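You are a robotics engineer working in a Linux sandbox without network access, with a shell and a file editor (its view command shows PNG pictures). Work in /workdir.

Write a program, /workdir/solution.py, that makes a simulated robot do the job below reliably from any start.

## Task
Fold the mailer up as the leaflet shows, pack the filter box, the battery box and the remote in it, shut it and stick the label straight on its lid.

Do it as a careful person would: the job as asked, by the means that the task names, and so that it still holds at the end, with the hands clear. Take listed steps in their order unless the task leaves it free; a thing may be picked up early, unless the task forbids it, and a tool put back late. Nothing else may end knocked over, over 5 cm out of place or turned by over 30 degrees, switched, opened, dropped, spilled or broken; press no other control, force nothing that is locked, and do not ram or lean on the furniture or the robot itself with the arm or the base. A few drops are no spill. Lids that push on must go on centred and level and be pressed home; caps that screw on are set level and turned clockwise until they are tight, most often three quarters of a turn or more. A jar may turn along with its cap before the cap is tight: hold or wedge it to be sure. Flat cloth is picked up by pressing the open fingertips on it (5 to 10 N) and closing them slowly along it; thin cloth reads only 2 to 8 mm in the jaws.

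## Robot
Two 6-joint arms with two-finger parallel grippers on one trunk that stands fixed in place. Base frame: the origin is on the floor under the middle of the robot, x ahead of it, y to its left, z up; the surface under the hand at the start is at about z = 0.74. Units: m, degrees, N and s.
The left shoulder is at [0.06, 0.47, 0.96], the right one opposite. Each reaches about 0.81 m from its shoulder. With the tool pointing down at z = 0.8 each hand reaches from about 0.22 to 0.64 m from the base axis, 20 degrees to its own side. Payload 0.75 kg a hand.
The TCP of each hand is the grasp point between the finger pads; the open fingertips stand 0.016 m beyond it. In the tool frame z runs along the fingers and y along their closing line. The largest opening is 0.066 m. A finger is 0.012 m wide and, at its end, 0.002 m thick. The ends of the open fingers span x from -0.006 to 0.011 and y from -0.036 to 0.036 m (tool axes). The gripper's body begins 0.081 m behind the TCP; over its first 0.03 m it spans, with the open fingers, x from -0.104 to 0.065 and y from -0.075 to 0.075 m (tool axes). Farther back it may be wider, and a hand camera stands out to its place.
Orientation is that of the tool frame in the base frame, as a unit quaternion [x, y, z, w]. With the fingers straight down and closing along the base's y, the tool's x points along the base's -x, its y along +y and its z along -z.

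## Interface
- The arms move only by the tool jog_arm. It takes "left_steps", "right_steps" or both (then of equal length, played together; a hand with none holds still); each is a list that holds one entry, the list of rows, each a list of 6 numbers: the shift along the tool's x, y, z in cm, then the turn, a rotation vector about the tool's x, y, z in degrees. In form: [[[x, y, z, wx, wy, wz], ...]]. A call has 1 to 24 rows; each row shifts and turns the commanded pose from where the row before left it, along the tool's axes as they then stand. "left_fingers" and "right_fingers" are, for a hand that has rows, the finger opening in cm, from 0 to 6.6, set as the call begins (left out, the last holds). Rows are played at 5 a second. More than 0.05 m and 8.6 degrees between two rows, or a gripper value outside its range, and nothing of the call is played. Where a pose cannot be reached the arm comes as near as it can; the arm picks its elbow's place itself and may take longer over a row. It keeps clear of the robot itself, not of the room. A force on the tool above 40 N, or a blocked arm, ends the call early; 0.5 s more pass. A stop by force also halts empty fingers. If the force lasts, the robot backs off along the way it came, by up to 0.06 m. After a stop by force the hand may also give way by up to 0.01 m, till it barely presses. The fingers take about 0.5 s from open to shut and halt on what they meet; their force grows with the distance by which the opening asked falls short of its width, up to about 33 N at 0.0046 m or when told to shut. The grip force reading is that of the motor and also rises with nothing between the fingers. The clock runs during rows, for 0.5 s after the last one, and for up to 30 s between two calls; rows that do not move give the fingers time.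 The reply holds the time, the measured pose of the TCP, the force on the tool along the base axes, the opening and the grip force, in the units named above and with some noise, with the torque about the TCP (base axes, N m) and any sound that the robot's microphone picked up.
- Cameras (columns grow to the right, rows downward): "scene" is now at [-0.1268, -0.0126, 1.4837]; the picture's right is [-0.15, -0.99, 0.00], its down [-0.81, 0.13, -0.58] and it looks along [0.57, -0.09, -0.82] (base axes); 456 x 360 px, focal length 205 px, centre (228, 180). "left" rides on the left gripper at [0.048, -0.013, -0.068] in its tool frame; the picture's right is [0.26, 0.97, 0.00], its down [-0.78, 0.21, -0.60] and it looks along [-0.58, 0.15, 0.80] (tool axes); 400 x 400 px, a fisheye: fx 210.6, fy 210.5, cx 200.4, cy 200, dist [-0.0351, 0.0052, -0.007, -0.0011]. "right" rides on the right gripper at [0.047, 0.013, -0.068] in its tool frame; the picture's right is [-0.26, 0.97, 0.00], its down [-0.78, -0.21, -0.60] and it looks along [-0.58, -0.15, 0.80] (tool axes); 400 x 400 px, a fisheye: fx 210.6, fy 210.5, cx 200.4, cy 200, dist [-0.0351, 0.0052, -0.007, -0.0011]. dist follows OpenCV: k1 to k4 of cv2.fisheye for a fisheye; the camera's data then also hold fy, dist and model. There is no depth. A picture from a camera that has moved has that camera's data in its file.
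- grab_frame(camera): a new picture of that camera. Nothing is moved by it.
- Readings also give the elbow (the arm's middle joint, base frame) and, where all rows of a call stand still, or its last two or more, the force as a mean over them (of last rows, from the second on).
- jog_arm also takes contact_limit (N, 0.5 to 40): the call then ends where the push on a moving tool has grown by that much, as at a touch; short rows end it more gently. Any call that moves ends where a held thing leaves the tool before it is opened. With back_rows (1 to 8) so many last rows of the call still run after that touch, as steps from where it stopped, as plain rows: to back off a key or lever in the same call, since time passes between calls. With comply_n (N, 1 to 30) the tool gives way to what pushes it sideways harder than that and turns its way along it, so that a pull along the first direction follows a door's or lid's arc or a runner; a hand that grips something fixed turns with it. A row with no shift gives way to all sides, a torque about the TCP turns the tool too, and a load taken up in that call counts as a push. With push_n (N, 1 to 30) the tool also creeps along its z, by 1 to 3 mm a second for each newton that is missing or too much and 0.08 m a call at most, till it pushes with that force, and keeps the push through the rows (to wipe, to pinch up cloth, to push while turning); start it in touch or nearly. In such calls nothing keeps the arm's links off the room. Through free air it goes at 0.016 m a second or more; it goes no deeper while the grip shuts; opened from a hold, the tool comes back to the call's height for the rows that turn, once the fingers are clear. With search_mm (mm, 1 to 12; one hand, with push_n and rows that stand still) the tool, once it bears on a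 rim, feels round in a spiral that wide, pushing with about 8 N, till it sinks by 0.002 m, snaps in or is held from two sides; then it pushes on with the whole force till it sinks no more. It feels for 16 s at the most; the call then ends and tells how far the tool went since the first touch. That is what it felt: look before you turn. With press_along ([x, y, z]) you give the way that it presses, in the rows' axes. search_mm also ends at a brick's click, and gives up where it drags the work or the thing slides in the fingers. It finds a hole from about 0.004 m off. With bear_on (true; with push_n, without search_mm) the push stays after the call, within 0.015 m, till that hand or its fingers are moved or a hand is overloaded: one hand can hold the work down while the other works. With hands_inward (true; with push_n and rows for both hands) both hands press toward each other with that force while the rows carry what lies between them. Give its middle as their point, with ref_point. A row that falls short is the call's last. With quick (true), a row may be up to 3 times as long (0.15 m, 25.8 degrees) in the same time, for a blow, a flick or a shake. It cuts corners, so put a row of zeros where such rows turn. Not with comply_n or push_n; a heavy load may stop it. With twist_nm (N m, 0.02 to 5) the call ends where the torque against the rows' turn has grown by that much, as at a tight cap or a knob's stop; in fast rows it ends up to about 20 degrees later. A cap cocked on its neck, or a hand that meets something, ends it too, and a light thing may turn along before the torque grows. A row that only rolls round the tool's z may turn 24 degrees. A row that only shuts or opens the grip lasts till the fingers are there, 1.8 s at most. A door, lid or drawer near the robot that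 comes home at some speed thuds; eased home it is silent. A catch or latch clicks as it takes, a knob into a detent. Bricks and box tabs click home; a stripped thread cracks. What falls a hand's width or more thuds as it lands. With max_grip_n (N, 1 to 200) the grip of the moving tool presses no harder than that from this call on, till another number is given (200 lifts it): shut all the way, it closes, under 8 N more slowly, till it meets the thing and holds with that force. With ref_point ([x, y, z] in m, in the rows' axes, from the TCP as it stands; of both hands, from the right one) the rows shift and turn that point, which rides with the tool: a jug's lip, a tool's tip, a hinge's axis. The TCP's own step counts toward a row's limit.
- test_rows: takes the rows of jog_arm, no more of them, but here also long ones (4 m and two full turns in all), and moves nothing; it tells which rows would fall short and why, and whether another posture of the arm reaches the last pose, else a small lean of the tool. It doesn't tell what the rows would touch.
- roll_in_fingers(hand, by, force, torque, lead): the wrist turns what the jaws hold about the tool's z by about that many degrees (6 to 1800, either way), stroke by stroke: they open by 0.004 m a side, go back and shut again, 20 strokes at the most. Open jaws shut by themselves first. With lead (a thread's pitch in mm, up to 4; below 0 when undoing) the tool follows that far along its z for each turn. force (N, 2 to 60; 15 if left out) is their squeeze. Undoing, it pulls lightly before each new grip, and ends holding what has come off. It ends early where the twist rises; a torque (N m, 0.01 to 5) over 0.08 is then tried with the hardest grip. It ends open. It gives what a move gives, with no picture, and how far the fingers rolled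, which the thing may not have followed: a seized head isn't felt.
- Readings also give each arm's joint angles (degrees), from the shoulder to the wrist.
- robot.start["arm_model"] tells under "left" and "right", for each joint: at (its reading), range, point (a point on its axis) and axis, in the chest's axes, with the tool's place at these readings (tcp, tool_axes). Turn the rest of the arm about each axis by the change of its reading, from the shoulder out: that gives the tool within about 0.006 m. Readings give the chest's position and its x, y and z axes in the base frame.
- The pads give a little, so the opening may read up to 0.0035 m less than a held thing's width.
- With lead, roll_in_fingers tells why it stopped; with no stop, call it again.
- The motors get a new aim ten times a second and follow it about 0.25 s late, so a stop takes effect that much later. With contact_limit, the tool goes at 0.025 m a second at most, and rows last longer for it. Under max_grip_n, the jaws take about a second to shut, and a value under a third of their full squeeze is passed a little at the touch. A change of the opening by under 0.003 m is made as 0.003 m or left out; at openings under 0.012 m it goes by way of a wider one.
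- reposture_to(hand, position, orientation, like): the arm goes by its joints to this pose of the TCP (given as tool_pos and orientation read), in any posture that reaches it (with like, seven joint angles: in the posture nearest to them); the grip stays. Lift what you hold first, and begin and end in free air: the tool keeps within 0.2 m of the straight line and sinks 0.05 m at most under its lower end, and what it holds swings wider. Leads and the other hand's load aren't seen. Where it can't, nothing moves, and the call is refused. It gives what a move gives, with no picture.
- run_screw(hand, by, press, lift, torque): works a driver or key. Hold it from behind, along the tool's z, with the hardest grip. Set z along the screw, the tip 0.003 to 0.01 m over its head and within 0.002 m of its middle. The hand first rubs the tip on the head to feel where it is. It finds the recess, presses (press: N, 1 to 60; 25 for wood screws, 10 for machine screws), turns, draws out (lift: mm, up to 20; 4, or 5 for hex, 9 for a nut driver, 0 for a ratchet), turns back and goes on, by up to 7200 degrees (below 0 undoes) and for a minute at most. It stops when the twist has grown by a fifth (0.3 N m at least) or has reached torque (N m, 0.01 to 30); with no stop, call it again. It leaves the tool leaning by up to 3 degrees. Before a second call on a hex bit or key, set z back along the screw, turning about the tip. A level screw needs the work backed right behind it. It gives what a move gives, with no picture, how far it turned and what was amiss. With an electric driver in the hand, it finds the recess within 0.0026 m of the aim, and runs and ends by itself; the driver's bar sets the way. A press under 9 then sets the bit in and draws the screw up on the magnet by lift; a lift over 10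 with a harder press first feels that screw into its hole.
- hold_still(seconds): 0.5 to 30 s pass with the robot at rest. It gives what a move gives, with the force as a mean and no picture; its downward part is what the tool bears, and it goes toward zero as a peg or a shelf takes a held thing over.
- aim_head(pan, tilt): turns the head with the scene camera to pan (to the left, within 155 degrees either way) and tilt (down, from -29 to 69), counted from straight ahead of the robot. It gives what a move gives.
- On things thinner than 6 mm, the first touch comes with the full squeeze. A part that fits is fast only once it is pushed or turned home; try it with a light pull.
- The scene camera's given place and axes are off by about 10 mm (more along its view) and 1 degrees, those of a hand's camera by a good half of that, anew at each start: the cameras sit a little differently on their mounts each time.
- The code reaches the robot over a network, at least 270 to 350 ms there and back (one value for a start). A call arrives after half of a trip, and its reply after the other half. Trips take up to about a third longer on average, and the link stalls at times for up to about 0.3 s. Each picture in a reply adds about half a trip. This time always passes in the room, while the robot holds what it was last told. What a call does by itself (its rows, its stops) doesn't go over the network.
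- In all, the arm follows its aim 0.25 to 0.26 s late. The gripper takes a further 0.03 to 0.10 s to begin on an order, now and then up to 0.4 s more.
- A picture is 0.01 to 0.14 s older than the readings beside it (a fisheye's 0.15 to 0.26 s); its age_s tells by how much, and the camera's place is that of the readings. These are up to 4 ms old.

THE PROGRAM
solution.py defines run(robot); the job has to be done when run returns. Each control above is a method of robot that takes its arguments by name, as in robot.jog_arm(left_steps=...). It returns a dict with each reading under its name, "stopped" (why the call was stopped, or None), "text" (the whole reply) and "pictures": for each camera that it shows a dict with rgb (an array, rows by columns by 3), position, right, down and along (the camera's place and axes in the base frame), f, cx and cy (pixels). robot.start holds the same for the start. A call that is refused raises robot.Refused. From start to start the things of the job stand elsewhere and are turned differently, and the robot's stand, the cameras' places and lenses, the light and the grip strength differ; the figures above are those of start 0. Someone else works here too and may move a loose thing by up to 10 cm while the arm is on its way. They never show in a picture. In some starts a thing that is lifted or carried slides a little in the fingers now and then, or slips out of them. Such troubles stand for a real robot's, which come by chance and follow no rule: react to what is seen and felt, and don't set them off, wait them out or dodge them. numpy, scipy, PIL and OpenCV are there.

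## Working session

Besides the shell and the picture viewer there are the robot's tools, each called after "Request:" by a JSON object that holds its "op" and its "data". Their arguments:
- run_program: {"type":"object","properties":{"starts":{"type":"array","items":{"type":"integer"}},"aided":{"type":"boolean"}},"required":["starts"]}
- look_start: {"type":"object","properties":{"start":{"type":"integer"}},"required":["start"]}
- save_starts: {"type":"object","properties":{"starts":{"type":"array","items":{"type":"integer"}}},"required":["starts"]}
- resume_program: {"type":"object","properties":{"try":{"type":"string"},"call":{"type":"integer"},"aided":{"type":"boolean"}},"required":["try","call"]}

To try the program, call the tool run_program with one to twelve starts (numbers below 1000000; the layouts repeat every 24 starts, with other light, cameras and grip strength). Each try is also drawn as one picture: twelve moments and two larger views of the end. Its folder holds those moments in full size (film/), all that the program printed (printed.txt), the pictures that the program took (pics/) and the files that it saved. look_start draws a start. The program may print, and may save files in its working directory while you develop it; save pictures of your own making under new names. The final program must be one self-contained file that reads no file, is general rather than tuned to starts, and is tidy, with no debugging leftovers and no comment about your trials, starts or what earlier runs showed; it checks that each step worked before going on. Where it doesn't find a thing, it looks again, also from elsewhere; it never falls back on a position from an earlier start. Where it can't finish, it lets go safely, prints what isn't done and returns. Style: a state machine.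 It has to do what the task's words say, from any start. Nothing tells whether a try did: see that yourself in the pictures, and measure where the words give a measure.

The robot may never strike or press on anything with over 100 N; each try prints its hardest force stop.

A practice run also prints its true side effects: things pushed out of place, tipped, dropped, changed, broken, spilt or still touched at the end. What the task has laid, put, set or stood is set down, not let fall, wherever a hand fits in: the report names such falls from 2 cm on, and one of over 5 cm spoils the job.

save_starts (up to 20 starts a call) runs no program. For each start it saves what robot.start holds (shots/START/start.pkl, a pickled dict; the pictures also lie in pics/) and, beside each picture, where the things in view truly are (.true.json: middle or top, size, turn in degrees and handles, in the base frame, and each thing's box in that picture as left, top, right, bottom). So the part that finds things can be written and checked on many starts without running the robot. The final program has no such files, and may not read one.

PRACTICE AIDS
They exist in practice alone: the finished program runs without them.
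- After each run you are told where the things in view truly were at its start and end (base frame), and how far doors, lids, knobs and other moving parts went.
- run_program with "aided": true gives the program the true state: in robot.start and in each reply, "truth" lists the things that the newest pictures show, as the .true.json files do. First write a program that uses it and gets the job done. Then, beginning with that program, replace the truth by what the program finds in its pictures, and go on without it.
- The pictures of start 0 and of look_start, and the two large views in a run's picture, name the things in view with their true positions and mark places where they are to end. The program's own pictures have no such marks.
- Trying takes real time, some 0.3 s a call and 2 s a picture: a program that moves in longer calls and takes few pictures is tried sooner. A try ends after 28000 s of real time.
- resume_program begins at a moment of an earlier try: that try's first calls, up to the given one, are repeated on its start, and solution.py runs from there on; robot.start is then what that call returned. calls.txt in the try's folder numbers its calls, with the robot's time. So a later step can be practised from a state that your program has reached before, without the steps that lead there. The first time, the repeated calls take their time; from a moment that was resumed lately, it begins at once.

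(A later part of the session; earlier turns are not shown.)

Request:
{"op": "run_program", "data": {"starts": [210,211,212,213,214,215,216,217,218,219,220,222]}}

```text
start 210: the program ran to its end; ended at 1508 s after 704 calls; force stops 0; side effects: none; picture: runs/084_start210/film.png
truly, at the start (base frame, m): mailer middle [0.354, -0.057, 0.741], turned -74.0 degrees; filter box middle [0.398, 0.3, 0.756], turned 48.0 degrees; mailer inside top [0.357, -0.056, 0.743], turned -74.0 degrees; battery box middle [0.339, 0.354, 0.756], turned 55.0 degrees; remote middle [0.455, 0.248, 0.756], turned 42.0 degrees; label middle [0.317, -0.408, 0.815], turned -83.0 degrees; order board middle [0.402, 0.297, 0.744], turned 48.0 degrees; mailer front wall middle [0.274, -0.08, 0.741], turned to 0.0 degrees (shut 90.0, open 0.0); mailer left inner wall middle [0.301, 0.125, 0.741], turned to -0.0 degrees (shut 90.0, open 0.0); mailer right front ear middle [0.305, -0.183, 0.741], turned to -0.0 degrees (shut 90.0, open 0.0); mailer left wall top middle [0.311, 0.092, 0.741], turned to -0.0 degrees (shut 90.0, open 0.0); mailer right outer wall middle [0.387, -0.172, 0.741], turned to -0.0 degrees (shut 90.0, open 0.0); mailer left front ear middle [0.245, 0.024, 0.741], turned to -0.0 degrees (shut 90.0, open 0.0); mailer left back ear middle [0.402, 0.069, 0.741], turned to 0.0 degrees (shut 90.0, open 0.0); mailer right wall top middle [0.396, -0.206, 0.741], turned to -0.0 degrees (shut 90.0, open 0.0); mailer left outer wall middle [0.32, 0.059, 0.741], turned to -0.0 degrees (shut 90.0, open 0.0)
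truly, at the end (base frame, m): label middle [0.377, -0.012, 0.804], turned -76.0 degrees; mailer right wall top middle [0.397, -0.081, 0.804], turned to 94.6 degrees (shut 90.0, open 0.0); mailer left wall top middle [0.355, 0.084, 0.804], turned to 91.2 degrees (shut 90.0, open 0.0); order board middle [0.402, 0.297, 0.744], turned 48.0 degrees; mailer right outer wall middle [0.398, -0.085, 0.773], turned to 89.6 degrees (shut 90.0, open 0.0); mailer right inner wall middle [0.396, -0.078, 0.773], turned to 84.7 degrees (shut 90.0, open 0.0); mailer left outer wall middle [0.354, 0.087, 0.773], turned to 89.6 degrees (shut 90.0, open 0.0); mailer left inner wall middle [0.356, 0.08, 0.774], turned to 88.1 degrees (shut 90.0, open 0.0); label feeder middle [0.366, -0.401, 0.777], turned -84.0 degrees; mailer lid middle [0.376, 0.001, 0.802], turned to 91.5 degrees (shut 90.0, open 0.0); mailer back wall middle [0.425, 0.014, 0.773], turned to 91.2 degrees (shut 90.0, open 0.0); mailer front wall middle [0.325, -0.012, 0.773], turned to 89.2 degrees (shut 90.0, open 0.0); mailer leaflet middle [0.792, -0.042, 0.873], turned -74.0 degrees
truly, parts that move: mailer front wall turns from 90 (shut) to 0 (open) degrees: 0 at the start, 0 to 141.9 on the way, 89.2 at the end; mailer left inner wall turns from 90 (shut) to 0 (open) degrees: -0 at the start, -0 to 109.9 on the way, 88.1 at the end; mailer right front ear turns from 90 (shut) to 0 (open) degrees: -0 at the start, -14.4 to 172 on the way, 89.8 at the end; mailer left wall top turns from 90 (shut) to 0 (open) degrees: -0 at the start, -0 to 94.5 on the way, 91.2 at the end; mailer right outer wall turns from 90 (shut) to 0 (open) degrees: -0 at the start, -0 to 90.7 on the way, 89.6 at the end; mailer left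 front ear turns from 90 (shut) to 0 (open) degrees: -0 at the start, -21.8 to 172 on the way, 89.5 at the end; mailer left back ear turns from 90 (shut) to 0 (open) degrees: 0 at the start, -23.6 to 172 on the way, 90 at the end; mailer right wall top turns from 90 (shut) to 0 (open) degrees: -0 at the start, -0 to 99 on the way, 94.6 at the end
Trying to pick up the battery box: the battery box has been moved.
The mailer is folded, packed, shut and labelled.

start 211: the program ran to its end; ended at 1530 s after 688 calls; force stops 0; side effects: none; picture: runs/084_start211/film.png
truly, at the start (base frame, m): mailer middle [0.39, -0.067, 0.741], turned -125.0 degrees; filter box middle [0.42, 0.343, 0.756], turned -68.0 degrees; mailer inside top [0.393, -0.069, 0.743], turned -125.0 degrees; battery box middle [0.494, 0.372, 0.756], turned -61.0 degrees; remote middle [0.348, 0.314, 0.756], turned -74.0 degrees; label middle [0.388, -0.356, 0.815], turned -96.0 degrees; order board middle [0.415, 0.341, 0.744], turned -68.0 degrees; mailer left front ear middle [0.386, 0.068, 0.741], turned to -0.0 degrees (shut 90.0, open 0.0); mailer front wall middle [0.323, -0.019, 0.741], turned to 0.0 degrees (shut 90.0, open 0.0); mailer right front ear middle [0.261, -0.107, 0.741], turned to -0.0 degrees (shut 90.0, open 0.0); mailer left inner wall middle [0.499, 0.087, 0.741], turned to -0.0 degrees (shut 90.0, open 0.0); mailer right outer wall middle [0.321, -0.164, 0.741], turned to -0.0 degrees (shut 90.0, open 0.0); mailer left wall top middle [0.48, 0.06, 0.741], turned to -0.0 degrees (shut 90.0, open 0.0); mailer left outer wall middle [0.46, 0.031, 0.741], turned to -0.0 degrees (shut 90.0, open 0.0); mailer right wall top middle [0.3, -0.193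, 0.741], turned to -0.0 degrees (shut 90.0, open 0.0); mailer right inner wall middle [0.281, -0.22, 0.741], turned to -0.0 degrees (shut 90.0, open 0.0)
truly, at the end (base frame, m): label middle [0.374, -0.001, 0.804], turned -77.0 degrees; mailer right wall top middle [0.391, -0.07, 0.804], turned to 94.5 degrees (shut 90.0, open 0.0); mailer left wall top middle [0.353, 0.096, 0.804], turned to 94.7 degrees (shut 90.0, open 0.0); mailer right outer wall middle [0.392, -0.073, 0.773], turned to 89.6 degrees (shut 90.0, open 0.0); order board middle [0.415, 0.341, 0.744], turned -68.0 degrees; mailer right inner wall middle [0.39, -0.066, 0.773], turned to 84.9 degrees (shut 90.0, open 0.0); mailer left outer wall middle [0.352, 0.099, 0.773], turned to 89.6 degrees (shut 90.0, open 0.0); label feeder middle [0.437, -0.36, 0.777], turned -97.0 degrees; mailer left inner wall middle [0.354, 0.093, 0.773], turned to 84.6 degrees (shut 90.0, open 0.0); mailer lid middle [0.372, 0.013, 0.802], turned to 91.5 degrees (shut 90.0, open 0.0); mailer back wall middle [0.422, 0.025, 0.773], turned to 91.1 degrees (shut 90.0, open 0.0); mailer front wall middle [0.321, 0.002, 0.773], turned to 89.2 degrees (shut 90.0, open 0.0); mailer leaflet middle [0.819, -0.058, 0.873], turned -92.0 degrees
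truly, parts that move: mailer left front ear turns from 90 (shut) to 0 (open) degrees: -0 at the start, -25.4 to 172 on the way, 89.5 at the end; mailer front wall turns from 90 (shut) to 0 (open) degrees: 0 at the start, 0 to 142.6 on the way, 89.2 at the end; mailer right front ear turns from 90 (shut) to 0 (open) degrees: -0 at the start, -16.6 to 172 on the way, 89.6 at the end; mailer left inner wall turns from 90 (shut) to 0 (open) degrees: -0 at the start, -0 to 109.9 on the way, 84.6 at the end; mailer right outer wall turns from 90 (shut) to 0 (open) degrees: -0 at the start, -0 to 90.7 on the way, 89.6 at the end; mailer left wall top turns from 90 (shut) to 0 (open) degrees: -0 at the start, -0 to 95.7 on the way, 94.7 at the end; mailer left outer wall turns from 90 (shut) to 0 (open) degrees: -0 at the start, -0 to 90.7 on the way, 89.6 at the end; mailer right wall top turns from 90 (shut) to 0 (open) degrees: -0 at the start, -0 to 98.7 on the way, 94.5 at the end
Trying to pick up the battery box: the battery box has been moved.
The mailer is folded, packed, shut and labelled.

start 212: the program ran to its end; ended at 1525 s after 717 calls; force stops 0; side effects: none; picture: runs/084_start212/film.png
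truly, at the start (base frame, m): mailer middle [0.324, -0.07, 0.741], turned -95.0 degrees; filter box middle [0.398, 0.291, 0.756], turned -77.0 degrees; mailer inside top [0.328, -0.07, 0.743], turned -95.0 degrees; battery box middle [0.477, 0.308, 0.756], turned -71.0 degrees; remote middle [0.323, 0.274, 0.756], turned -84.0 degrees; label middle [0.359, -0.431, 0.815], turned -108.0 degrees; order board middle [0.393, 0.29, 0.744], turned -78.0 degrees; mailer left inner wall middle [0.34, 0.118, 0.741], turned to -0.0 degrees (shut 90.0, open 0.0); mailer left wall top middle [0.337, 0.084, 0.741], turned to -0.0 degrees (shut 90.0, open 0.0); mailer back wall middle [0.407, -0.077, 0.741], turned to -0.0 degrees (shut 90.0, open 0.0); mailer left outer wall middle [0.334, 0.05, 0.741], turned to -0.0 degrees (shut 90.0, open 0.0); mailer right outer wall middle [0.313, -0.19, 0.741], turned to -0.0 degrees (shut 90.0, open 0.0); mailer front wall middle [0.241, -0.063, 0.741], turned to 0.0 degrees (shut 90.0, open 0.0); mailer right back ear middle [0.396, -0.184, 0.741], turned to 0.0 degrees (shut 90.0, open 0.0); mailer left back ear middle [0.414, 0.03, 0.741], turned to 0.0 degrees (shut 90.0, open 0.0); mailer right front ear middle [0.233, -0.17, 0.741], turned to -0.0 degrees (shut 90.0, open 0.0)
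truly, at the end (base frame, m): label middle [0.371, -0.017, 0.804], turned -75.0 degrees; mailer right wall top middle [0.391, -0.085, 0.804], turned to 94.6 degrees (shut 90.0, open 0.0); order board middle [0.394, 0.29, 0.744], turned -78.0 degrees; mailer left wall top middle [0.348, 0.08, 0.804], turned to 94.5 degrees (shut 90.0, open 0.0); mailer right outer wall middle [0.392, -0.088, 0.773], turned to 89.6 degrees (shut 90.0, open 0.0); mailer right inner wall middle [0.39, -0.081, 0.773], turned to 84.7 degrees (shut 90.0, open 0.0); mailer right lid wing middle [0.389, -0.072, 0.78], turned to 103.1 degrees (shut 90.0, open 0.0); mailer left outer wall middle [0.347, 0.083, 0.773], turned to 89.6 degrees (shut 90.0, open 0.0); mailer left lid wing middle [0.352, 0.072, 0.779], turned to 91.7 degrees (shut 90.0, open 0.0); mailer left inner wall middle [0.349, 0.076, 0.773], turned to 84.8 degrees (shut 90.0, open 0.0); mailer lid middle [0.37, -0.003, 0.802], turned to 91.5 degrees (shut 90.0, open 0.0); mailer front wall middle [0.32, -0.016, 0.773], turned to 89.2 degrees (shut 90.0, open 0.0); mailer back wall middle [0.419, 0.01, 0.773], turned to 91.2 degrees (shut 90.0, open 0.0); label feeder middle [0.406, -0.445, 0.777], turned -109.0 degrees; mailer leaflet middle [0.793, -0.074, 0.873], turned -98.0 degrees
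truly, parts that move: mailer left inner wall turns from 90 (shut) to 0 (open) degrees: -0 at the start, -0 to 104.2 on the way, 84.8 at the end; mailer left wall top turns from 90 (shut) to 0 (open) degrees: -0 at the start, -0 to 94.8 on the way, 94.5 at the end; mailer back wall turns from 90 (shut) to 0 (open) degrees: -0 at the start, -0 to 139.2 on the way, 91.2 at the end; mailer left outer wall turns from 90 (shut) to 0 (open) degrees: -0 at the start, -0 to 90.7 on the way, 89.6 at the end; mailer right outer wall turns from 90 (shut) to 0 (open) degrees: -0 at the start, -0 to 90.5 on the way, 89.6 at the end; mailer front wall turns from 90 (shut) to 0 (open) degrees: 0 at the start, 0 to 139.5 on the way, 89.2 at the end; mailer right back ear turns from 90 (shut) to 0 (open) degrees: 0 at the start, -1.3 to 172 on the way, 89.5 at the end; mailer left back ear turns from 90 (shut) to 0 (open) degrees: 0 at the start, -23.8 to 172 on the way, 89.5 at the end
Trying to pick up the remote: the remote slipped out of the fingers.
The mailer is folded, packed, shut and labelled.

start 213: the program ran to its end; ended at 1488 s after 691 calls; force stops 0; side effects: none; picture: runs/084_start213/film.png
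truly, at the start (base frame, m): mailer middle [0.301, -0.033, 0.741], turned -125.0 degrees; filter box middle [0.402, 0.295, 0.756], turned 59.0 degrees; mailer inside top [0.305, -0.035, 0.743], turned -125.0 degrees; battery box middle [0.334, 0.337, 0.756], turned 66.0 degrees; remote middle [0.468, 0.256, 0.756], turned 53.0 degrees; label middle [0.323, -0.404, 0.815], turned -125.0 degrees; order board middle [0.406, 0.293, 0.744], turned 59.0 degrees; mailer left inner wall middle [0.411, 0.121, 0.741], turned to -0.0 degrees (shut 90.0, open 0.0); mailer left wall top middle [0.391, 0.093, 0.741], turned to -0.0 degrees (shut 90.0, open 0.0); mailer left front ear middle [0.297, 0.102, 0.741], turned to -0.0 degrees (shut 90.0, open 0.0); mailer right outer wall middle [0.232, -0.131, 0.741], turned to -0.0 degrees (shut 90.0, open 0.0); mailer right back ear middle [0.305, -0.168, 0.741], turned to 0.0 degrees (shut 90.0, open 0.0); mailer back wall middle [0.369, -0.081, 0.741], turned to -0.0 degrees (shut 90.0, open 0.0); mailer right wall top middle [0.211, -0.159, 0.741], turned to -0.0 degrees (shut 90.0, open 0.0); mailer left outer wall middle [0.371, 0.065, 0.741], turned to -0.0 degrees (shut 90.0, open 0.0); mailer right front ear middle [0.172, -0.073, 0.741], turned to -0.0 degrees (shut 90.0, open 0.0)
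truly, at the end (base frame, m): label middle [0.376, -0.004, 0.804], turned -74.0 degrees; mailer right wall top middle [0.397, -0.077, 0.805], turned to 89.7 degrees (shut 90.0, open 0.0); order board middle [0.406, 0.293, 0.744], turned 59.0 degrees; mailer left wall top middle [0.35, 0.087, 0.804], turned to 92.1 degrees (shut 90.0, open 0.0); mailer right outer wall middle [0.398, -0.08, 0.773], turned to 89.6 degrees (shut 90.0, open 0.0); mailer right inner wall middle [0.396, -0.073, 0.774], turned to 89.7 degrees (shut 90.0, open 0.0); mailer left outer wall middle [0.349, 0.09, 0.773], turned to 89.6 degrees (shut 90.0, open 0.0); mailer left inner wall middle [0.351, 0.083, 0.774], turned to 87.2 degrees (shut 90.0, open 0.0); mailer lid middle [0.374, 0.005, 0.802], turned to 91.5 degrees (shut 90.0, open 0.0); mailer front wall middle [0.323, -0.009, 0.773], turned to 89.2 degrees (shut 90.0, open 0.0); mailer back wall middle [0.422, 0.019, 0.773], turned to 91.1 degrees (shut 90.0, open 0.0); label feeder middle [0.363, -0.431, 0.777], turned -125.0 degrees; mailer leaflet middle [0.758, -0.006, 0.873], turned -78.0 degrees
truly, parts that move: mailer left inner wall turns from 90 (shut) to 0 (open) degrees: -0 at the start, -0 to 109.9 on the way, 87.2 at the end; mailer left wall top turns from 90 (shut) to 0 (open) degrees: -0 at the start, -0 to 92.9 on the way, 92.1 at the end; mailer left front ear turns from 90 (shut) to 0 (open) degrees: -0 at the start, -18.5 to 172 on the way, 89.5 at the end; mailer right outer wall turns from 90 (shut) to 0 (open) degrees: -0 at the start, -0.1 to 90.7 on the way, 89.6 at the end; mailer right back ear turns from 90 (shut) to 0 (open) degrees: 0 at the start, -1.3 to 172 on the way, 89.5 at the end; mailer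 back wall turns from 90 (shut) to 0 (open) degrees: -0 at the start, -0 to 139.6 on the way, 91.1 at the end; mailer right wall top turns from 90 (shut) to 0 (open) degrees: -0 at the start, -0 to 99 on the way, 89.7 at the end; mailer left outer wall turns from 90 (shut) to 0 (open) degrees: -0 at the start, -0 to 90.7 on the way, 89.6 at the end
The mailer is folded, packed, shut and labelled.

start 214: the program ran to its end; ended at 1656 s after 758 calls; force stops 0; side effects: none; picture: runs/084_start214/film.png
truly, at the start (base frame, m): mailer middle [0.361, -0.007, 0.741], turned -87.0 degrees; filter box middle [0.444, 0.322, 0.756], turned -89.0 degrees; mailer inside top [0.365, -0.006, 0.743], turned -87.0 degrees; battery box middle [0.524, 0.322, 0.756], turned -83.0 degrees; remote middle [0.367, 0.321, 0.756], turned -96.0 degrees; label middle [0.338, -0.363, 0.815], turned -108.0 degrees; order board middle [0.439, 0.322, 0.744], turned -90.0 degrees; mailer right outer wall middle [0.366, -0.127, 0.741], turned to -0.0 degrees (shut 90.0, open 0.0); mailer right front ear middle [0.284, -0.118, 0.741], turned to -0.0 degrees (shut 90.0, open 0.0); mailer right wall top middle [0.368, -0.161, 0.741], turned to -0.0 degrees (shut 90.0, open 0.0); mailer left inner wall middle [0.352, 0.182, 0.741], turned to -0.0 degrees (shut 90.0, open 0.0); mailer right inner wall middle [0.369, -0.195, 0.741], turned to -0.0 degrees (shut 90.0, open 0.0); mailer right back ear middle [0.447, -0.11, 0.741], turned to 0.0 degrees (shut 90.0, open 0.0); mailer front wall middle [0.278, -0.01, 0.741], turned to 0.0 degrees (shut 90.0, open 0.0); mailer left wall top middle [0.354, 0.148, 0.741], turned to -0.0 degrees (shut 90.0, open 0.0);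 mailer back wall middle [0.444, -0.003, 0.741], turned to -0.0 degrees (shut 90.0, open 0.0)
truly, at the end (base frame, m): label middle [0.372, -0.005, 0.804], turned -75.0 degrees; mailer right wall top middle [0.392, -0.078, 0.804], turned to 94.6 degrees (shut 90.0, open 0.0); mailer left wall top middle [0.348, 0.087, 0.804], turned to 94.2 degrees (shut 90.0, open 0.0); mailer right outer wall middle [0.393, -0.081, 0.773], turned to 89.6 degrees (shut 90.0, open 0.0); mailer right inner wall middle [0.391, -0.074, 0.773], turned to 84.7 degrees (shut 90.0, open 0.0); order board middle [0.44, 0.323, 0.744], turned -90.0 degrees; mailer left outer wall middle [0.347, 0.09, 0.773], turned to 89.6 degrees (shut 90.0, open 0.0); mailer left inner wall middle [0.349, 0.083, 0.773], turned to 85.2 degrees (shut 90.0, open 0.0); label feeder middle [0.384, -0.378, 0.777], turned -109.0 degrees; mailer lid middle [0.37, 0.005, 0.802], turned to 91.5 degrees (shut 90.0, open 0.0); mailer back wall middle [0.419, 0.018, 0.773], turned to 91.2 degrees (shut 90.0, open 0.0); mailer front wall middle [0.32, -0.009, 0.773], turned to 89.2 degrees (shut 90.0, open 0.0)
truly, parts that move: mailer right outer wall turns from 90 (shut) to 0 (open) degrees: -0 at the start, -0 to 90.7 on the way, 89.6 at the end; mailer right front ear turns from 90 (shut) to 0 (open) degrees: -0 at the start, -6.7 to 172 on the way, 89.5 at the end; mailer right wall top turns from 90 (shut) to 0 (open) degrees: -0 at the start, -0 to 99 on the way, 94.6 at the end; mailer left inner wall turns from 90 (shut) to 0 (open) degrees: -0 at the start, -0 to 110.4 on the way, 85.2 at the end; mailer right inner wall turns from 90 (shut) to 0 (open) degrees: -0 at the start, -0 to 98.9 on the way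, 84.7 at the end; mailer right back ear turns from 90 (shut) to 0 (open) degrees: 0 at the start, -1.2 to 172 on the way, 89.5 at the end; mailer front wall turns from 90 (shut) to 0 (open) degrees: 0 at the start, -0.1 to 138.2 on the way, 89.2 at the end; mailer left wall top turns from 90 (shut) to 0 (open) degrees: -0 at the start, -0 to 94.6 on the way, 94.2 at the end
Trying to lift the front wall: the fingers missed the front edge.
Trying to lift the front wall: the fingers missed the front edge.
Trying to lift the front wall: the blank has been moved.
The mailer is folded, packed, shut and labelled.

start 215: the program ran to its end; ended at 1586 s after 729 calls; force stops 0; side effects: none; picture: runs/084_start215/film.png
truly, at the start (base frame, m): mailer middle [0.343, -0.048, 0.741], turned -112.0 degrees; filter box middle [0.388, 0.356, 0.756], turned 13.0 degrees; mailer inside top [0.347, -0.049, 0.743], turned -112.0 degrees; battery box middle [0.371, 0.434, 0.756], turned 19.0 degrees; remote middle [0.404, 0.281, 0.756], turned 6.0 degrees; label middle [0.402, -0.36, 0.815], turned -53.0 degrees; mailer back wall middle [0.42, -0.08, 0.741], turned to -0.0 degrees (shut 90.0, open 0.0); mailer front wall middle [0.266, -0.016, 0.741], turned to 0.0 degrees (shut 90.0, open 0.0); mailer left outer wall middle [0.389, 0.063, 0.741], turned to -0.0 degrees (shut 90.0, open 0.0); mailer left back ear middle [0.459, 0.02, 0.741], turned to 0.0 degrees (shut 90.0, open 0.0); mailer left front ear middle [0.309, 0.083, 0.741], turned to -0.0 degrees (shut 90.0, open 0.0); mailer right outer wall middle [0.297, -0.159, 0.741], turned to -0.0 degrees (shut 90.0, open 0.0); mailer left wall top middle [0.402, 0.095, 0.741], turned to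 -0.0 degrees (shut 90.0, open 0.0); mailer right back ear middle [0.377, -0.178, 0.741], turned to 0.0 degrees (shut 90.0, open 0.0); mailer right front ear middle [0.226, -0.116, 0.741], turned to -0.0 degrees (shut 90.0, open 0.0); mailer lid middle [0.495, -0.111, 0.741], turned to -0.0 degrees (shut 90.0, open 0.0)
truly, at the end (base frame, m): label middle [0.374, 0.0, 0.804], turned -77.0 degrees; mailer right wall top middle [0.392, -0.069, 0.804], turned to 94.4 degrees (shut 90.0, open 0.0); mailer left wall top middle [0.355, 0.097, 0.805], turned to 89.9 degrees (shut 90.0, open 0.0); label feeder middle [0.443, -0.33, 0.777], turned -54.0 degrees; mailer right outer wall middle [0.392, -0.072, 0.773], turned to 89.6 degrees (shut 90.0, open 0.0); mailer left outer wall middle [0.355, 0.101, 0.773], turned to 89.6 degrees (shut 90.0, open 0.0); mailer right inner wall middle [0.391, -0.065, 0.773], turned to 84.9 degrees (shut 90.0, open 0.0); mailer left inner wall middle [0.356, 0.094, 0.774], turned to 89.4 degrees (shut 90.0, open 0.0); order board middle [0.389, 0.357, 0.744], turned 11.0 degrees; mailer lid middle [0.374, 0.014, 0.802], turned to 91.5 degrees (shut 90.0, open 0.0); mailer back wall middle [0.423, 0.025, 0.773], turned to 91.1 degrees (shut 90.0, open 0.0); mailer front wall middle [0.323, 0.003, 0.773], turned to 89.2 degrees (shut 90.0, open 0.0); mailer leaflet middle [0.784, 0.047, 0.873], turned -79.0 degrees
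truly, parts that move: mailer back wall turns from 90 (shut) to 0 (open) degrees: -0 at the start, -0 to 139.8 on the way, 91.1 at the end; mailer front wall turns from 90 (shut) to 0 (open) degrees: 0 at the start, 0 to 139.1 on the way, 89.2 at the end; mailer left outer wall turns from 90 (shut) to 0 (open) degrees: -0 at the start, -1.4 to 90.7 on the way, 89.6 at the end; mailer left back ear turns from 90 (shut) to 0 (open) degrees: 0 at the start, -24 to 172 on the way, 89.5 at the end; mailer left front ear turns from 90 (shut) to 0 (open) degrees: -0 at the start, -19.8 to 172 on the way, 89.4 at the end; mailer right outer wall turns from 90 (shut) to 0 (open) degrees: -0 at the start, -0 to 90.7 on the way, 89.6 at the end; mailer left wall top turns from 90 (shut) to 0 (open) degrees: -0 at the start, -1.5 to 89.9 on the way, 89.9 at the end; mailer right back ear turns from 90 (shut) to 0 (open) degrees: 0 at the start, -1.3 to 172 on the way, 89.9 at the end
The mailer is folded, packed, shut and labelled.

start 216: the program ran to its end; ended at 1431 s after 654 calls; force stops 0; side effects: none; picture: runs/084_start216/film.png
truly, at the start (base frame, m): mailer middle [0.353, 0.044, 0.741], turned -59.0 degrees; filter box middle [0.408, 0.331, 0.756], turned -89.0 degrees; mailer inside top [0.357, 0.046, 0.743], turned -59.0 degrees; battery box middle [0.488, 0.332, 0.756], turned -82.0 degrees; remote middle [0.331, 0.33, 0.756], turned -95.0 degrees; label middle [0.371, -0.388, 0.815], turned -54.0 degrees; mailer front wall middle [0.283, 0.002, 0.741], turned to 0.0 degrees (shut 90.0, open 0.0); mailer right front ear middle [0.339, -0.09, 0.741], turned to -0.0 degrees (shut 90.0, open 0.0); order board middle [0.403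, 0.331, 0.744], turned -89.0 degrees; mailer right outer wall middle [0.415, -0.059, 0.741], turned to -0.0 degrees (shut 90.0, open 0.0); mailer right wall top middle [0.433, -0.088, 0.741], turned to -0.0 degrees (shut 90.0, open 0.0); mailer left front ear middle [0.228, 0.095, 0.741], turned to -0.0 degrees (shut 90.0, open 0.0); mailer right inner wall middle [0.451, -0.118, 0.741], turned to -0.0 degrees (shut 90.0, open 0.0); mailer left lid wing middle [0.443, 0.215, 0.741], turned to 0.0 degrees (shut 90.0, open 0.0); mailer back wall middle [0.425, 0.087, 0.741], turned to -0.0 degrees (shut 90.0, open 0.0); mailer right back ear middle [0.479, -0.006, 0.741], turned to 0.0 degrees (shut 90.0, open 0.0)
truly, at the end (base frame, m): label middle [0.366, 0.003, 0.804], turned -73.0 degrees; mailer right wall top middle [0.383, -0.069, 0.804], turned to 94.6 degrees (shut 90.0, open 0.0); mailer left wall top middle [0.343, 0.097, 0.804], turned to 94.7 degrees (shut 90.0, open 0.0); label feeder middle [0.413, -0.356, 0.777], turned -56.0 degrees; mailer right outer wall middle [0.384, -0.072, 0.773], turned to 89.6 degrees (shut 90.0, open 0.0); order board middle [0.403, 0.331, 0.744], turned -89.0 degrees; mailer left outer wall middle [0.342, 0.1, 0.773], turned to 89.6 degrees (shut 90.0, open 0.0); mailer right inner wall middle [0.382, -0.065, 0.773], turned to 84.7 degrees (shut 90.0, open 0.0); mailer left lid wing middle [0.346, 0.087, 0.779], turned to 94.0 degrees (shut 90.0, open 0.0); mailer left inner wall middle [0.343, 0.093, 0.773], turned to 84.6 degrees (shut 90.0, open 0.0); mailer lid middle [0.363, 0.014, 0.802], turned to 91.5 degrees (shut 90.0, open 0.0); mailer back wall middle [0.412, 0.026, 0.773], turned to 91.1 degrees (shut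 90.0, open 0.0); mailer front wall middle [0.312, 0.001, 0.773], turned to 89.2 degrees (shut 90.0, open 0.0); mailer leaflet middle [0.78, -0.075, 0.873], turned -87.0 degrees
truly, parts that move: mailer front wall turns from 90 (shut) to 0 (open) degrees: 0 at the start, 0 to 140.7 on the way, 89.2 at the end; mailer right front ear turns from 90 (shut) to 0 (open) degrees: -0 at the start, -11.9 to 172 on the way, 89.5 at the end; mailer right outer wall turns from 90 (shut) to 0 (open) degrees: -0 at the start, -0 to 90.6 on the way, 89.6 at the end; mailer right wall top turns from 90 (shut) to 0 (open) degrees: -0 at the start, -0 to 98.9 on the way, 94.6 at the end; mailer left front ear turns from 90 (shut) to 0 (open) degrees: -0 at the start, -18.3 to 172 on the way, 89.5 at the end; mailer right inner wall turns from 90 (shut) to 0 (open) degrees: -0 at the start, -0 to 99.1 on the way, 84.7 at the end; mailer left lid wing turns from 90 (shut) to 0 (open) degrees: 0 at the start, 0 to 160.6 on the way, 94 at the end; mailer back wall turns from 90 (shut) to 0 (open) degrees: -0 at the start, -0 to 139.2 on the way, 91.1 at the end
The mailer is folded, packed, shut and labelled.

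start 217: the program ran to its end; ended at 1598 s after 723 calls; force stops 0; side effects: none; picture: runs/084_start217/film.png
truly, at the start (base frame, m): mailer middle [0.331, -0.032, 0.741], turned -65.0 degrees; filter box middle [0.373, 0.343, 0.756], turned -130.0 degrees; mailer inside top [0.334, -0.03, 0.743], turned -65.0 degrees; battery box middle [0.433, 0.291, 0.756], turned -124.0 degrees; remote middle [0.314, 0.393, 0.756], turned -137.0 degrees; label middle [0.379, -0.392, 0.815], turned -63.0 degrees; mailer right outer wall middle [0.382, -0.14, 0.741], turned to -0.0 degrees (shut 90.0, open 0.0); mailer right front ear middle [0.303, -0.164, 0.741], turned to -0.0 degrees (shut 90.0, open 0.0); mailer front wall middle [0.256, -0.067, 0.741], turned to 0.0 degrees (shut 90.0, open 0.0); mailer right wall top middle [0.397, -0.172, 0.741], turned to -0.0 degrees (shut 90.0, open 0.0); mailer right back ear middle [0.45, -0.094, 0.741], turned to 0.0 degrees (shut 90.0, open 0.0); mailer back wall middle [0.406, 0.004, 0.741], turned to -0.0 degrees (shut 90.0, open 0.0); mailer right inner wall middle [0.411, -0.203, 0.741], turned to -0.0 degrees (shut 90.0, open 0.0); mailer left outer wall middle [0.28, 0.077, 0.741], turned to -0.0 degrees (shut 90.0, open 0.0); mailer right lid wing middle [0.522, -0.052, 0.741], turned to 0.0 degrees (shut 90.0, open 0.0); mailer left front ear middle [0.211, 0.031, 0.741], turned to -0.0 degrees (shut 90.0, open 0.0)
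truly, at the end (base frame, m): label middle [0.379, -0.001, 0.804], turned -77.0 degrees; mailer right wall top middle [0.396, -0.072, 0.805], turned to 87.6 degrees (shut 90.0, open 0.0); mailer left wall top middle [0.359, 0.094, 0.804], turned to 94.7 degrees (shut 90.0, open 0.0); mailer right outer wall middle [0.397, -0.075, 0.773], turned to 89.6 degrees (shut 90.0, open 0.0); mailer right inner wall middle [0.395, -0.068, 0.774], turned to 91.8 degrees (shut 90.0, open 0.0); mailer left outer wall middle [0.358, 0.098, 0.773], turned to 89.6 degrees (shut 90.0, open 0.0); label feeder middle [0.424, -0.369, 0.777], turned -63.0 degrees; order board middle [0.369, 0.347, 0.744], turned -131.0 degrees; mailer left inner wall middle [0.359, 0.091, 0.773], turned to 84.6 degrees (shut 90.0, open 0.0); mailer lid middle [0.378, 0.011, 0.802], turned to 91.5 degrees (shut 90.0, open 0.0); mailer back wall middle [0.427, 0.022, 0.773], turned to 91.1 degrees (shut 90.0, open 0.0); mailer front wall middle [0.327, 0.0, 0.773], turned to 89.2 degrees (shut 90.0, open 0.0); mailer leaflet middle [0.783, -0.03, 0.873], turned -96.0 degrees
truly, parts that move: mailer right outer wall turns from 90 (shut) to 0 (open) degrees: -0 at the start, -0 to 90.7 on the way, 89.6 at the end; mailer right front ear turns from 90 (shut) to 0 (open) degrees: -0 at the start, -7.7 to 172 on the way, 89.5 at the end; mailer front wall turns from 90 (shut) to 0 (open) degrees: 0 at the start, 0 to 138.7 on the way, 89.2 at the end; mailer right wall top turns from 90 (shut) to 0 (open) degrees: -0 at the start, -0 to 98.9 on the way, 87.6 at the end; mailer right back ear turns from 90 (shut) to 0 (open) degrees: 0 at the start, -1.3 to 172 on the way, 89.5 at the end; mailer back wall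 turns from 90 (shut) to 0 (open) degrees: -0 at the start, -0 to 139.8 on the way, 91.1 at the end; mailer right inner wall turns from 90 (shut) to 0 (open) degrees: -0 at the start, -0 to 109.9 on the way, 91.8 at the end; mailer left outer wall turns from 90 (shut) to 0 (open) degrees: -0 at the start, -0 to 90.6 on the way, 89.6 at the end
Trying to pick up the battery box: the battery box has been moved.
The mailer is folded, packed, shut and labelled.

start 218: the program ran to its end; ended at 1472 s after 654 calls; force stops 0; side effects: none; picture: runs/084_start218/film.png
truly, at the start (base frame, m): mailer middle [0.347, 0.01, 0.741], turned -69.0 degrees; filter box middle [0.444, 0.343, 0.756], turned 108.0 degrees; mailer inside top [0.351, 0.011, 0.743], turned -69.0 degrees; battery box middle [0.368, 0.319, 0.756], turned 115.0 degrees; remote middle [0.518, 0.367, 0.756], turned 102.0 degrees; label middle [0.389, -0.322, 0.815], turned -76.0 degrees; order board middle [0.449, 0.345, 0.744], turned 108.0 degrees; mailer left lid wing middle [0.465, 0.162, 0.741], turned to 0.0 degrees (shut 90.0, open 0.0); mailer left back ear middle [0.385, 0.139, 0.741], turned to 0.0 degrees (shut 90.0, open 0.0); mailer left inner wall middle [0.28, 0.186, 0.741], turned to -0.0 degrees (shut 90.0, open 0.0); mailer left wall top middle [0.292, 0.154, 0.741], turned to -0.0 degrees (shut 90.0, open 0.0); mailer front wall middle [0.27, -0.02, 0.741], turned to 0.0 degrees (shut 90.0, open 0.0); mailer left outer wall middle [0.304, 0.122, 0.741], turned to -0.0 degrees (shut 90.0, open 0.0); mailer right front ear middle [0.309, -0.12, 0.741], turned to -0.0 degrees (shut 90.0, open 0.0); mailer right outer wall middle [0.39, -0.102, 0.741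], turned to -0.0 degrees (shut 90.0, open 0.0); mailer left front ear middle [0.233, 0.081, 0.741], turned to -0.0 degrees (shut 90.0, open 0.0)
truly, at the end (base frame, m): label middle [0.367, -0.002, 0.804], turned -74.0 degrees; mailer right wall top middle [0.387, -0.073, 0.804], turned to 94.6 degrees (shut 90.0, open 0.0); label feeder middle [0.436, -0.311, 0.777], turned -77.0 degrees; mailer left wall top middle [0.34, 0.091, 0.804], turned to 94.7 degrees (shut 90.0, open 0.0); mailer right outer wall middle [0.388, -0.076, 0.773], turned to 89.6 degrees (shut 90.0, open 0.0); mailer right inner wall middle [0.386, -0.069, 0.773], turned to 84.7 degrees (shut 90.0, open 0.0); mailer left outer wall middle [0.339, 0.094, 0.773], turned to 89.6 degrees (shut 90.0, open 0.0); mailer left lid wing middle [0.344, 0.082, 0.779], turned to 94.4 degrees (shut 90.0, open 0.0); mailer left inner wall middle [0.341, 0.087, 0.773], turned to 84.6 degrees (shut 90.0, open 0.0); order board middle [0.449, 0.345, 0.744], turned 108.0 degrees; mailer lid middle [0.364, 0.009, 0.802], turned to 91.5 degrees (shut 90.0, open 0.0); mailer back wall middle [0.413, 0.023, 0.773], turned to 91.1 degrees (shut 90.0, open 0.0); mailer front wall middle [0.314, -0.005, 0.773], turned to 89.2 degrees (shut 90.0, open 0.0); mailer leaflet middle [0.796, 0.06, 0.873], turned -84.0 degrees
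truly, parts that move: mailer left lid wing turns from 90 (shut) to 0 (open) degrees: 0 at the start, 0 to 161.2 on the way, 94.4 at the end; mailer left back ear turns from 90 (shut) to 0 (open) degrees: 0 at the start, -23.3 to 172 on the way, 89.5 at the end; mailer left inner wall turns from 90 (shut) to 0 (open) degrees: -0 at the start, -0 to 103.6 on the way, 84.6 at the end; mailer left wall top turns from 90 (shut) to 0 (open) degrees: -0 at the start, -0 to 94.9 on the way, 94.7 at the end; mailer front wall turns from 90 (shut) to 0 (open) degrees: 0 at the start, 0 to 140.5 on the way, 89.2 at the end; mailer left outer wall turns from 90 (shut) to 0 (open) degrees: -0 at the start, -0 to 90.7 on the way, 89.6 at the end; mailer right front ear turns from 90 (shut) to 0 (open) degrees: -0 at the start, -11.4 to 172 on the way, 89.5 at the end; mailer right outer wall turns from 90 (shut) to 0 (open) degrees: -0 at the start, -0 to 90.4 on the way, 89.6 at the end
The mailer is folded, packed, shut and labelled.

start 219: the program ran to its end; ended at 1440 s after 675 calls; force stops 0; side effects: none; picture: runs/084_start219/film.png
truly, at the start (base frame, m): mailer middle [0.324, -0.023, 0.741], turned -57.0 degrees; filter box middle [0.379, 0.301, 0.756], turned -97.0 degrees; mailer inside top [0.327, -0.02, 0.743], turned -57.0 degrees; battery box middle [0.459, 0.291, 0.756], turned -91.0 degrees; remote middle [0.303, 0.312, 0.756], turned -104.0 degrees; label middle [0.335, -0.422, 0.815], turned -92.0 degrees; order board middle [0.374, 0.302, 0.744], turned -98.0 degrees; mailer left lid wing middle [0.406, 0.151, 0.741], turned to 0.0 degrees (shut 90.0, open 0.0); mailer left back ear middle [0.333, 0.112, 0.741],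 turned to 0.0 degrees (shut 90.0, open 0.0); mailer left inner wall middle [0.22, 0.135, 0.741], turned to -0.0 degrees (shut 90.0, open 0.0); mailer left wall top middle [0.239, 0.107, 0.741], turned to -0.0 degrees (shut 90.0, open 0.0); mailer left outer wall middle [0.258, 0.078, 0.741], turned to -0.0 degrees (shut 90.0, open 0.0); mailer front wall middle [0.255, -0.068, 0.741], turned to 0.0 degrees (shut 90.0, open 0.0); mailer lid middle [0.461, 0.068, 0.741], turned to -0.0 degrees (shut 90.0, open 0.0); mailer right front ear middle [0.315, -0.157, 0.741], turned to -0.0 degrees (shut 90.0, open 0.0); mailer tuck flap middle [0.526, 0.111, 0.741], turned to -0.0 degrees (shut 90.0, open 0.0)
truly, at the end (base frame, m): label middle [0.379, -0.013, 0.804], turned -78.0 degrees; mailer right wall top middle [0.397, -0.084, 0.804], turned to 93.1 degrees (shut 90.0, open 0.0); mailer left wall top middle [0.359, 0.082, 0.805], turned to 90.3 degrees (shut 90.0, open 0.0); order board middle [0.374, 0.302, 0.744], turned -98.0 degrees; mailer right outer wall middle [0.398, -0.087, 0.773], turned to 89.6 degrees (shut 90.0, open 0.0); mailer right inner wall middle [0.396, -0.08, 0.773], turned to 86.3 degrees (shut 90.0, open 0.0); mailer left outer wall middle [0.358, 0.086, 0.773], turned to 89.6 degrees (shut 90.0, open 0.0); mailer left lid wing middle [0.363, 0.073, 0.779], turned to 93.7 degrees (shut 90.0, open 0.0); mailer left inner wall middle [0.36, 0.079, 0.774], turned to 89.1 degrees (shut 90.0, open 0.0); label feeder middle [0.384, -0.423, 0.777], turned -93.0 degrees; mailer lid middle [0.378, -0.001, 0.802], turned to 91.5 degrees (shut 90.0, open 0.0); mailer back wall middle [0.428, 0.011, 0.773], turned to 91.1 degrees (shut 90.0, open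 0.0); mailer front wall middle [0.327, -0.012, 0.773], turned to 89.2 degrees (shut 90.0, open 0.0); mailer leaflet middle [0.777, -0.082, 0.873], turned -84.0 degrees
truly, parts that move: mailer left lid wing turns from 90 (shut) to 0 (open) degrees: 0 at the start, 0 to 157.4 on the way, 93.7 at the end; mailer left back ear turns from 90 (shut) to 0 (open) degrees: 0 at the start, -24.1 to 172 on the way, 89.5 at the end; mailer left inner wall turns from 90 (shut) to 0 (open) degrees: -0 at the start, -0 to 110 on the way, 89.1 at the end; mailer left wall top turns from 90 (shut) to 0 (open) degrees: -0 at the start, -0 to 91.3 on the way, 90.3 at the end; mailer left outer wall turns from 90 (shut) to 0 (open) degrees: -0 at the start, -0 to 90.5 on the way, 89.6 at the end; mailer front wall turns from 90 (shut) to 0 (open) degrees: 0 at the start, 0 to 141.1 on the way, 89.2 at the end; mailer lid turns from 90 (shut) to 0 (open) degrees: -0 at the start, -0.9 to 91.5 on the way, 91.5 at the end; mailer right front ear turns from 90 (shut) to 0 (open) degrees: -0 at the start, -12.8 to 172 on the way, 89.5 at the end
The mailer is folded, packed, shut and labelled.

start 220: the program ran to its end; ended at 1483 s after 696 calls; force stops 0; side effects: none; picture: runs/084_start220/film.png
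truly, at the start (base frame, m): mailer middle [0.355, -0.018, 0.741], turned -63.0 degrees; filter box middle [0.461, 0.346, 0.756], turned 139.0 degrees; mailer inside top [0.359, -0.017, 0.743], turned -63.0 degrees; battery box middle [0.409, 0.286, 0.756], turned 146.0 degrees; remote middle [0.512, 0.404, 0.756], turned 133.0 degrees; label middle [0.3, -0.369, 0.815], turned -98.0 degrees; mailer front wall middle [0.281, -0.056, 0.741], turned to 0.0 degrees (shut 90.0, open 0.0); mailer left front ear middle [0.234, 0.041, 0.741], turned to -0.0 degrees (shut 90.0, open 0.0); mailer right front ear middle [0.331, -0.151, 0.741], turned to -0.0 degrees (shut 90.0, open 0.0); mailer left outer wall middle [0.301, 0.089, 0.741], turned to -0.0 degrees (shut 90.0, open 0.0); mailer left inner wall middle [0.27, 0.15, 0.741], turned to -0.0 degrees (shut 90.0, open 0.0); mailer right outer wall middle [0.409, -0.125, 0.741], turned to -0.0 degrees (shut 90.0, open 0.0); mailer back wall middle [0.429, 0.019, 0.741], turned to -0.0 degrees (shut 90.0, open 0.0); mailer left wall top middle [0.285, 0.12, 0.741], turned to -0.0 degrees (shut 90.0, open 0.0); order board middle [0.465, 0.35, 0.744], turned 139.0 degrees; mailer left back ear middle [0.379, 0.114, 0.741], turned to 0.0 degrees (shut 90.0, open 0.0)
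truly, at the end (base frame, m): label middle [0.375, -0.01, 0.804], turned -76.0 degrees; mailer right wall top middle [0.393, -0.077, 0.804], turned to 94.5 degrees (shut 90.0, open 0.0); mailer left wall top middle [0.352, 0.089, 0.804], turned to 94.1 degrees (shut 90.0, open 0.0); mailer right outer wall middle [0.394, -0.08, 0.773], turned to 89.6 degrees (shut 90.0, open 0.0); mailer right inner wall middle [0.392, -0.073, 0.773], turned to 84.9 degrees (shut 90.0, open 0.0); mailer right lid wing middle [0.391, -0.063, 0.78], turned to 103.2 degrees (shut 90.0, open 0.0); mailer left outer wall middle [0.351, 0.092, 0.773], turned to 89.6 degrees (shut 90.0, open 0.0); mailer left inner wall middle [0.353, 0.085, 0.773], turned to 85.3 degrees (shut 90.0, open 0.0); label feeder middle [0.348, -0.375, 0.777], turned -98.0 degrees; order board middle [0.464, 0.35, 0.744], turned 139.0 degrees; mailer lid middle [0.373, 0.006, 0.802], turned to 91.5 degrees (shut 90.0, open 0.0); mailer back wall middle [0.422, 0.018, 0.773], turned to 91.1 degrees (shut 90.0, open 0.0); mailer front wall middle [0.322, -0.006, 0.773], turned to 89.2 degrees (shut 90.0, open 0.0); mailer leaflet middle [0.789, -0.018, 0.873], turned -80.0 degrees
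truly, parts that move: mailer front wall turns from 90 (shut) to 0 (open) degrees: 0 at the start, 0 to 140.8 on the way, 89.2 at the end; mailer left front ear turns from 90 (shut) to 0 (open) degrees: -0 at the start, -25.5 to 172 on the way, 89.5 at the end; mailer right front ear turns from 90 (shut) to 0 (open) degrees: -0 at the start, -12.3 to 172 on the way, 89.5 at the end; mailer left outer wall turns from 90 (shut) to 0 (open) degrees: -0 at the start, -0 to 90.7 on the way, 89.6 at the end; mailer left inner wall turns from 90 (shut) to 0 (open) degrees: -0 at the start, -0 to 109.9 on the way, 85.3 at the end; mailer right outer wall turns from 90 (shut) to 0 (open) degrees: -0 at the start, -0 to 90.7 on the way, 89.6 at the end; mailer back wall turns from 90 (shut) to 0 (open) degrees: -0 at the start, -0 to 139.5 on the way, 91.1 at the end; mailer left wall top turns from 90 (shut) to 0 (open) degrees: -0 at the start, -0 to 94.1 on the way, 94.1 at the end
The mailer is folded, packed, shut and labelled.

start 222: the program ran to its end; ended at 1586 s after 749 calls; force stops 1, the hardest at 40 N; side effects: none; picture: runs/084_start222/film.png
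truly, at the start (base frame, m): mailer middle [0.328, -0.081, 0.741], turned -72.0 degrees; filter box middle [0.369, 0.25, 0.756], turned 72.0 degrees; mailer inside top [0.331, -0.08, 0.743], turned -72.0 degrees; battery box middle [0.293, 0.276, 0.756], turned 78.0 degrees; remote middle [0.441, 0.225, 0.756], turned 65.0 degrees; label middle [0.323, -0.501, 0.815], turned -80.0 degrees; mailer left inner wall middle [0.271, 0.099, 0.741], turned to -0.0 degrees (shut 90.0, open 0.0); mailer left wall top middle [0.281, 0.067, 0.741], turned to -0.0 degrees (shut 90.0, open 0.0); mailer left outer wall middle [0.291, 0.034, 0.741], turned to -0.0 degrees (shut 90.0, open 0.0); mailer left front ear middle [0.217, -0.003, 0.741], turned to -0.0 degrees (shut 90.0, open 0.0); mailer left back ear middle [0.373, 0.046, 0.741], turned to 0.0 degrees (shut 90.0, open 0.0); mailer right front ear middle [0.282, -0.208, 0.741], turned to -0.0 degrees (shut 90.0, open 0.0); mailer right outer wall middle [0.364, -0.195, 0.741], turned to -0.0 degrees (shut 90.0, open 0.0); mailer front wall middle [0.249, -0.106, 0.741], turned to 0.0 degrees (shut 90.0, open 0.0); mailer right wall top middle [0.375, -0.228, 0.741], turned to -0.0 degrees (shut 90.0, open 0.0); mailer right inner wall middle [0.385, -0.261, 0.741], turned to -0.0 degrees (shut 90.0, open 0.0)
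truly, at the end (base frame, m): label middle [0.364, -0.009, 0.804], turned -76.0 degrees; order board middle [0.373, 0.248, 0.744], turned 71.0 degrees; mailer right wall top middle [0.383, -0.076, 0.804], turned to 93.8 degrees (shut 90.0, open 0.0); mailer left wall top middle [0.341, 0.089, 0.804], turned to 92.0 degrees (shut 90.0, open 0.0); mailer right outer wall middle [0.384, -0.079, 0.773], turned to 89.6 degrees (shut 90.0, open 0.0); mailer left outer wall middle [0.341, 0.093, 0.773], turned to 89.6 degrees (shut 90.0, open 0.0); mailer right inner wall middle [0.382, -0.072, 0.773], turned to 85.5 degrees (shut 90.0, open 0.0); mailer left inner wall middle [0.342, 0.086, 0.774], turned to 87.3 degrees (shut 90.0, open 0.0); mailer lid middle [0.362, 0.007, 0.802], turned to 91.5 degrees (shut 90.0, open 0.0); mailer back wall middle [0.411, 0.019, 0.773], turned to 91.1 degrees (shut 90.0, open 0.0); mailer front wall middle [0.312, -0.006, 0.773], turned to 89.2 degrees (shut 90.0, open 0.0); label feeder middle [0.372, -0.492, 0.777], turned -80.0 degrees; mailer leaflet middle [0.757, -0.088, 0.873], turned -84.0 degrees
truly, parts that move: mailer left inner wall turns from 90 (shut) to 0 (open) degrees: -0 at the start, -0 to 100.9 on the way, 87.3 at the end; mailer left wall top turns from 90 (shut) to 0 (open) degrees: -0 at the start, -0 to 97.7 on the way, 92 at the end; mailer left outer wall turns from 90 (shut) to 0 (open) degrees: -0 at the start, -0 to 90.7 on the way, 89.6 at the end; mailer left front ear turns from 90 (shut) to 0 (open) degrees: -0 at the start, -23.8 to 172 on the way, 89.5 at the end; mailer left back ear turns from 90 (shut) to 0 (open) degrees: 0 at the start, -23.1 to 172 on the way, 89.5 at the end; mailer right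 front ear turns from 90 (shut) to 0 (open) degrees: -0 at the start, -20.1 to 172 on the way, 89.8 at the end; mailer right outer wall turns from 90 (shut) to 0 (open) degrees: -0 at the start, -0 to 90.3 on the way, 89.6 at the end; mailer front wall turns from 90 (shut) to 0 (open) degrees: 0 at the start, 0 to 143.7 on the way, 89.2 at the end
Trying to press the right wall down: an arm was stopped: stopped in row 5 (right hand): the force on the tool passed its limit at 40 N (the readings are from after the stop); the commanded pose is now the measured one.
Trying to pick up the remote: the remote has been moved.
The mailer is folded, packed, shut and labelled.
```

```bash
cd /workdir && cmp dev/main.py solution.py && wc solution.py && ls runs | tail -15 && ls runs/084_start212 runs/084_start212/film
```

```text
 1820  9689 83813 solution.py
083_start135
083_start136
083_start137
084_start210
084_start211
084_start212
084_start213
084_start214
084_start215
084_start216
084_start217
084_start218
084_start219
084_start220
084_start222
runs/084_start212:
calls.txt
film
film.png
pics
printed.txt
solution.py

runs/084_start212/film:
00_0s.png
01_162s.png
02_468s.png
03_622s.png
04_786s.png
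05_889s.png
06_1063s.png
07_1195s.png
08_1255s.png
09_1318s.png
10_1434s.png
11_1525s.png
```

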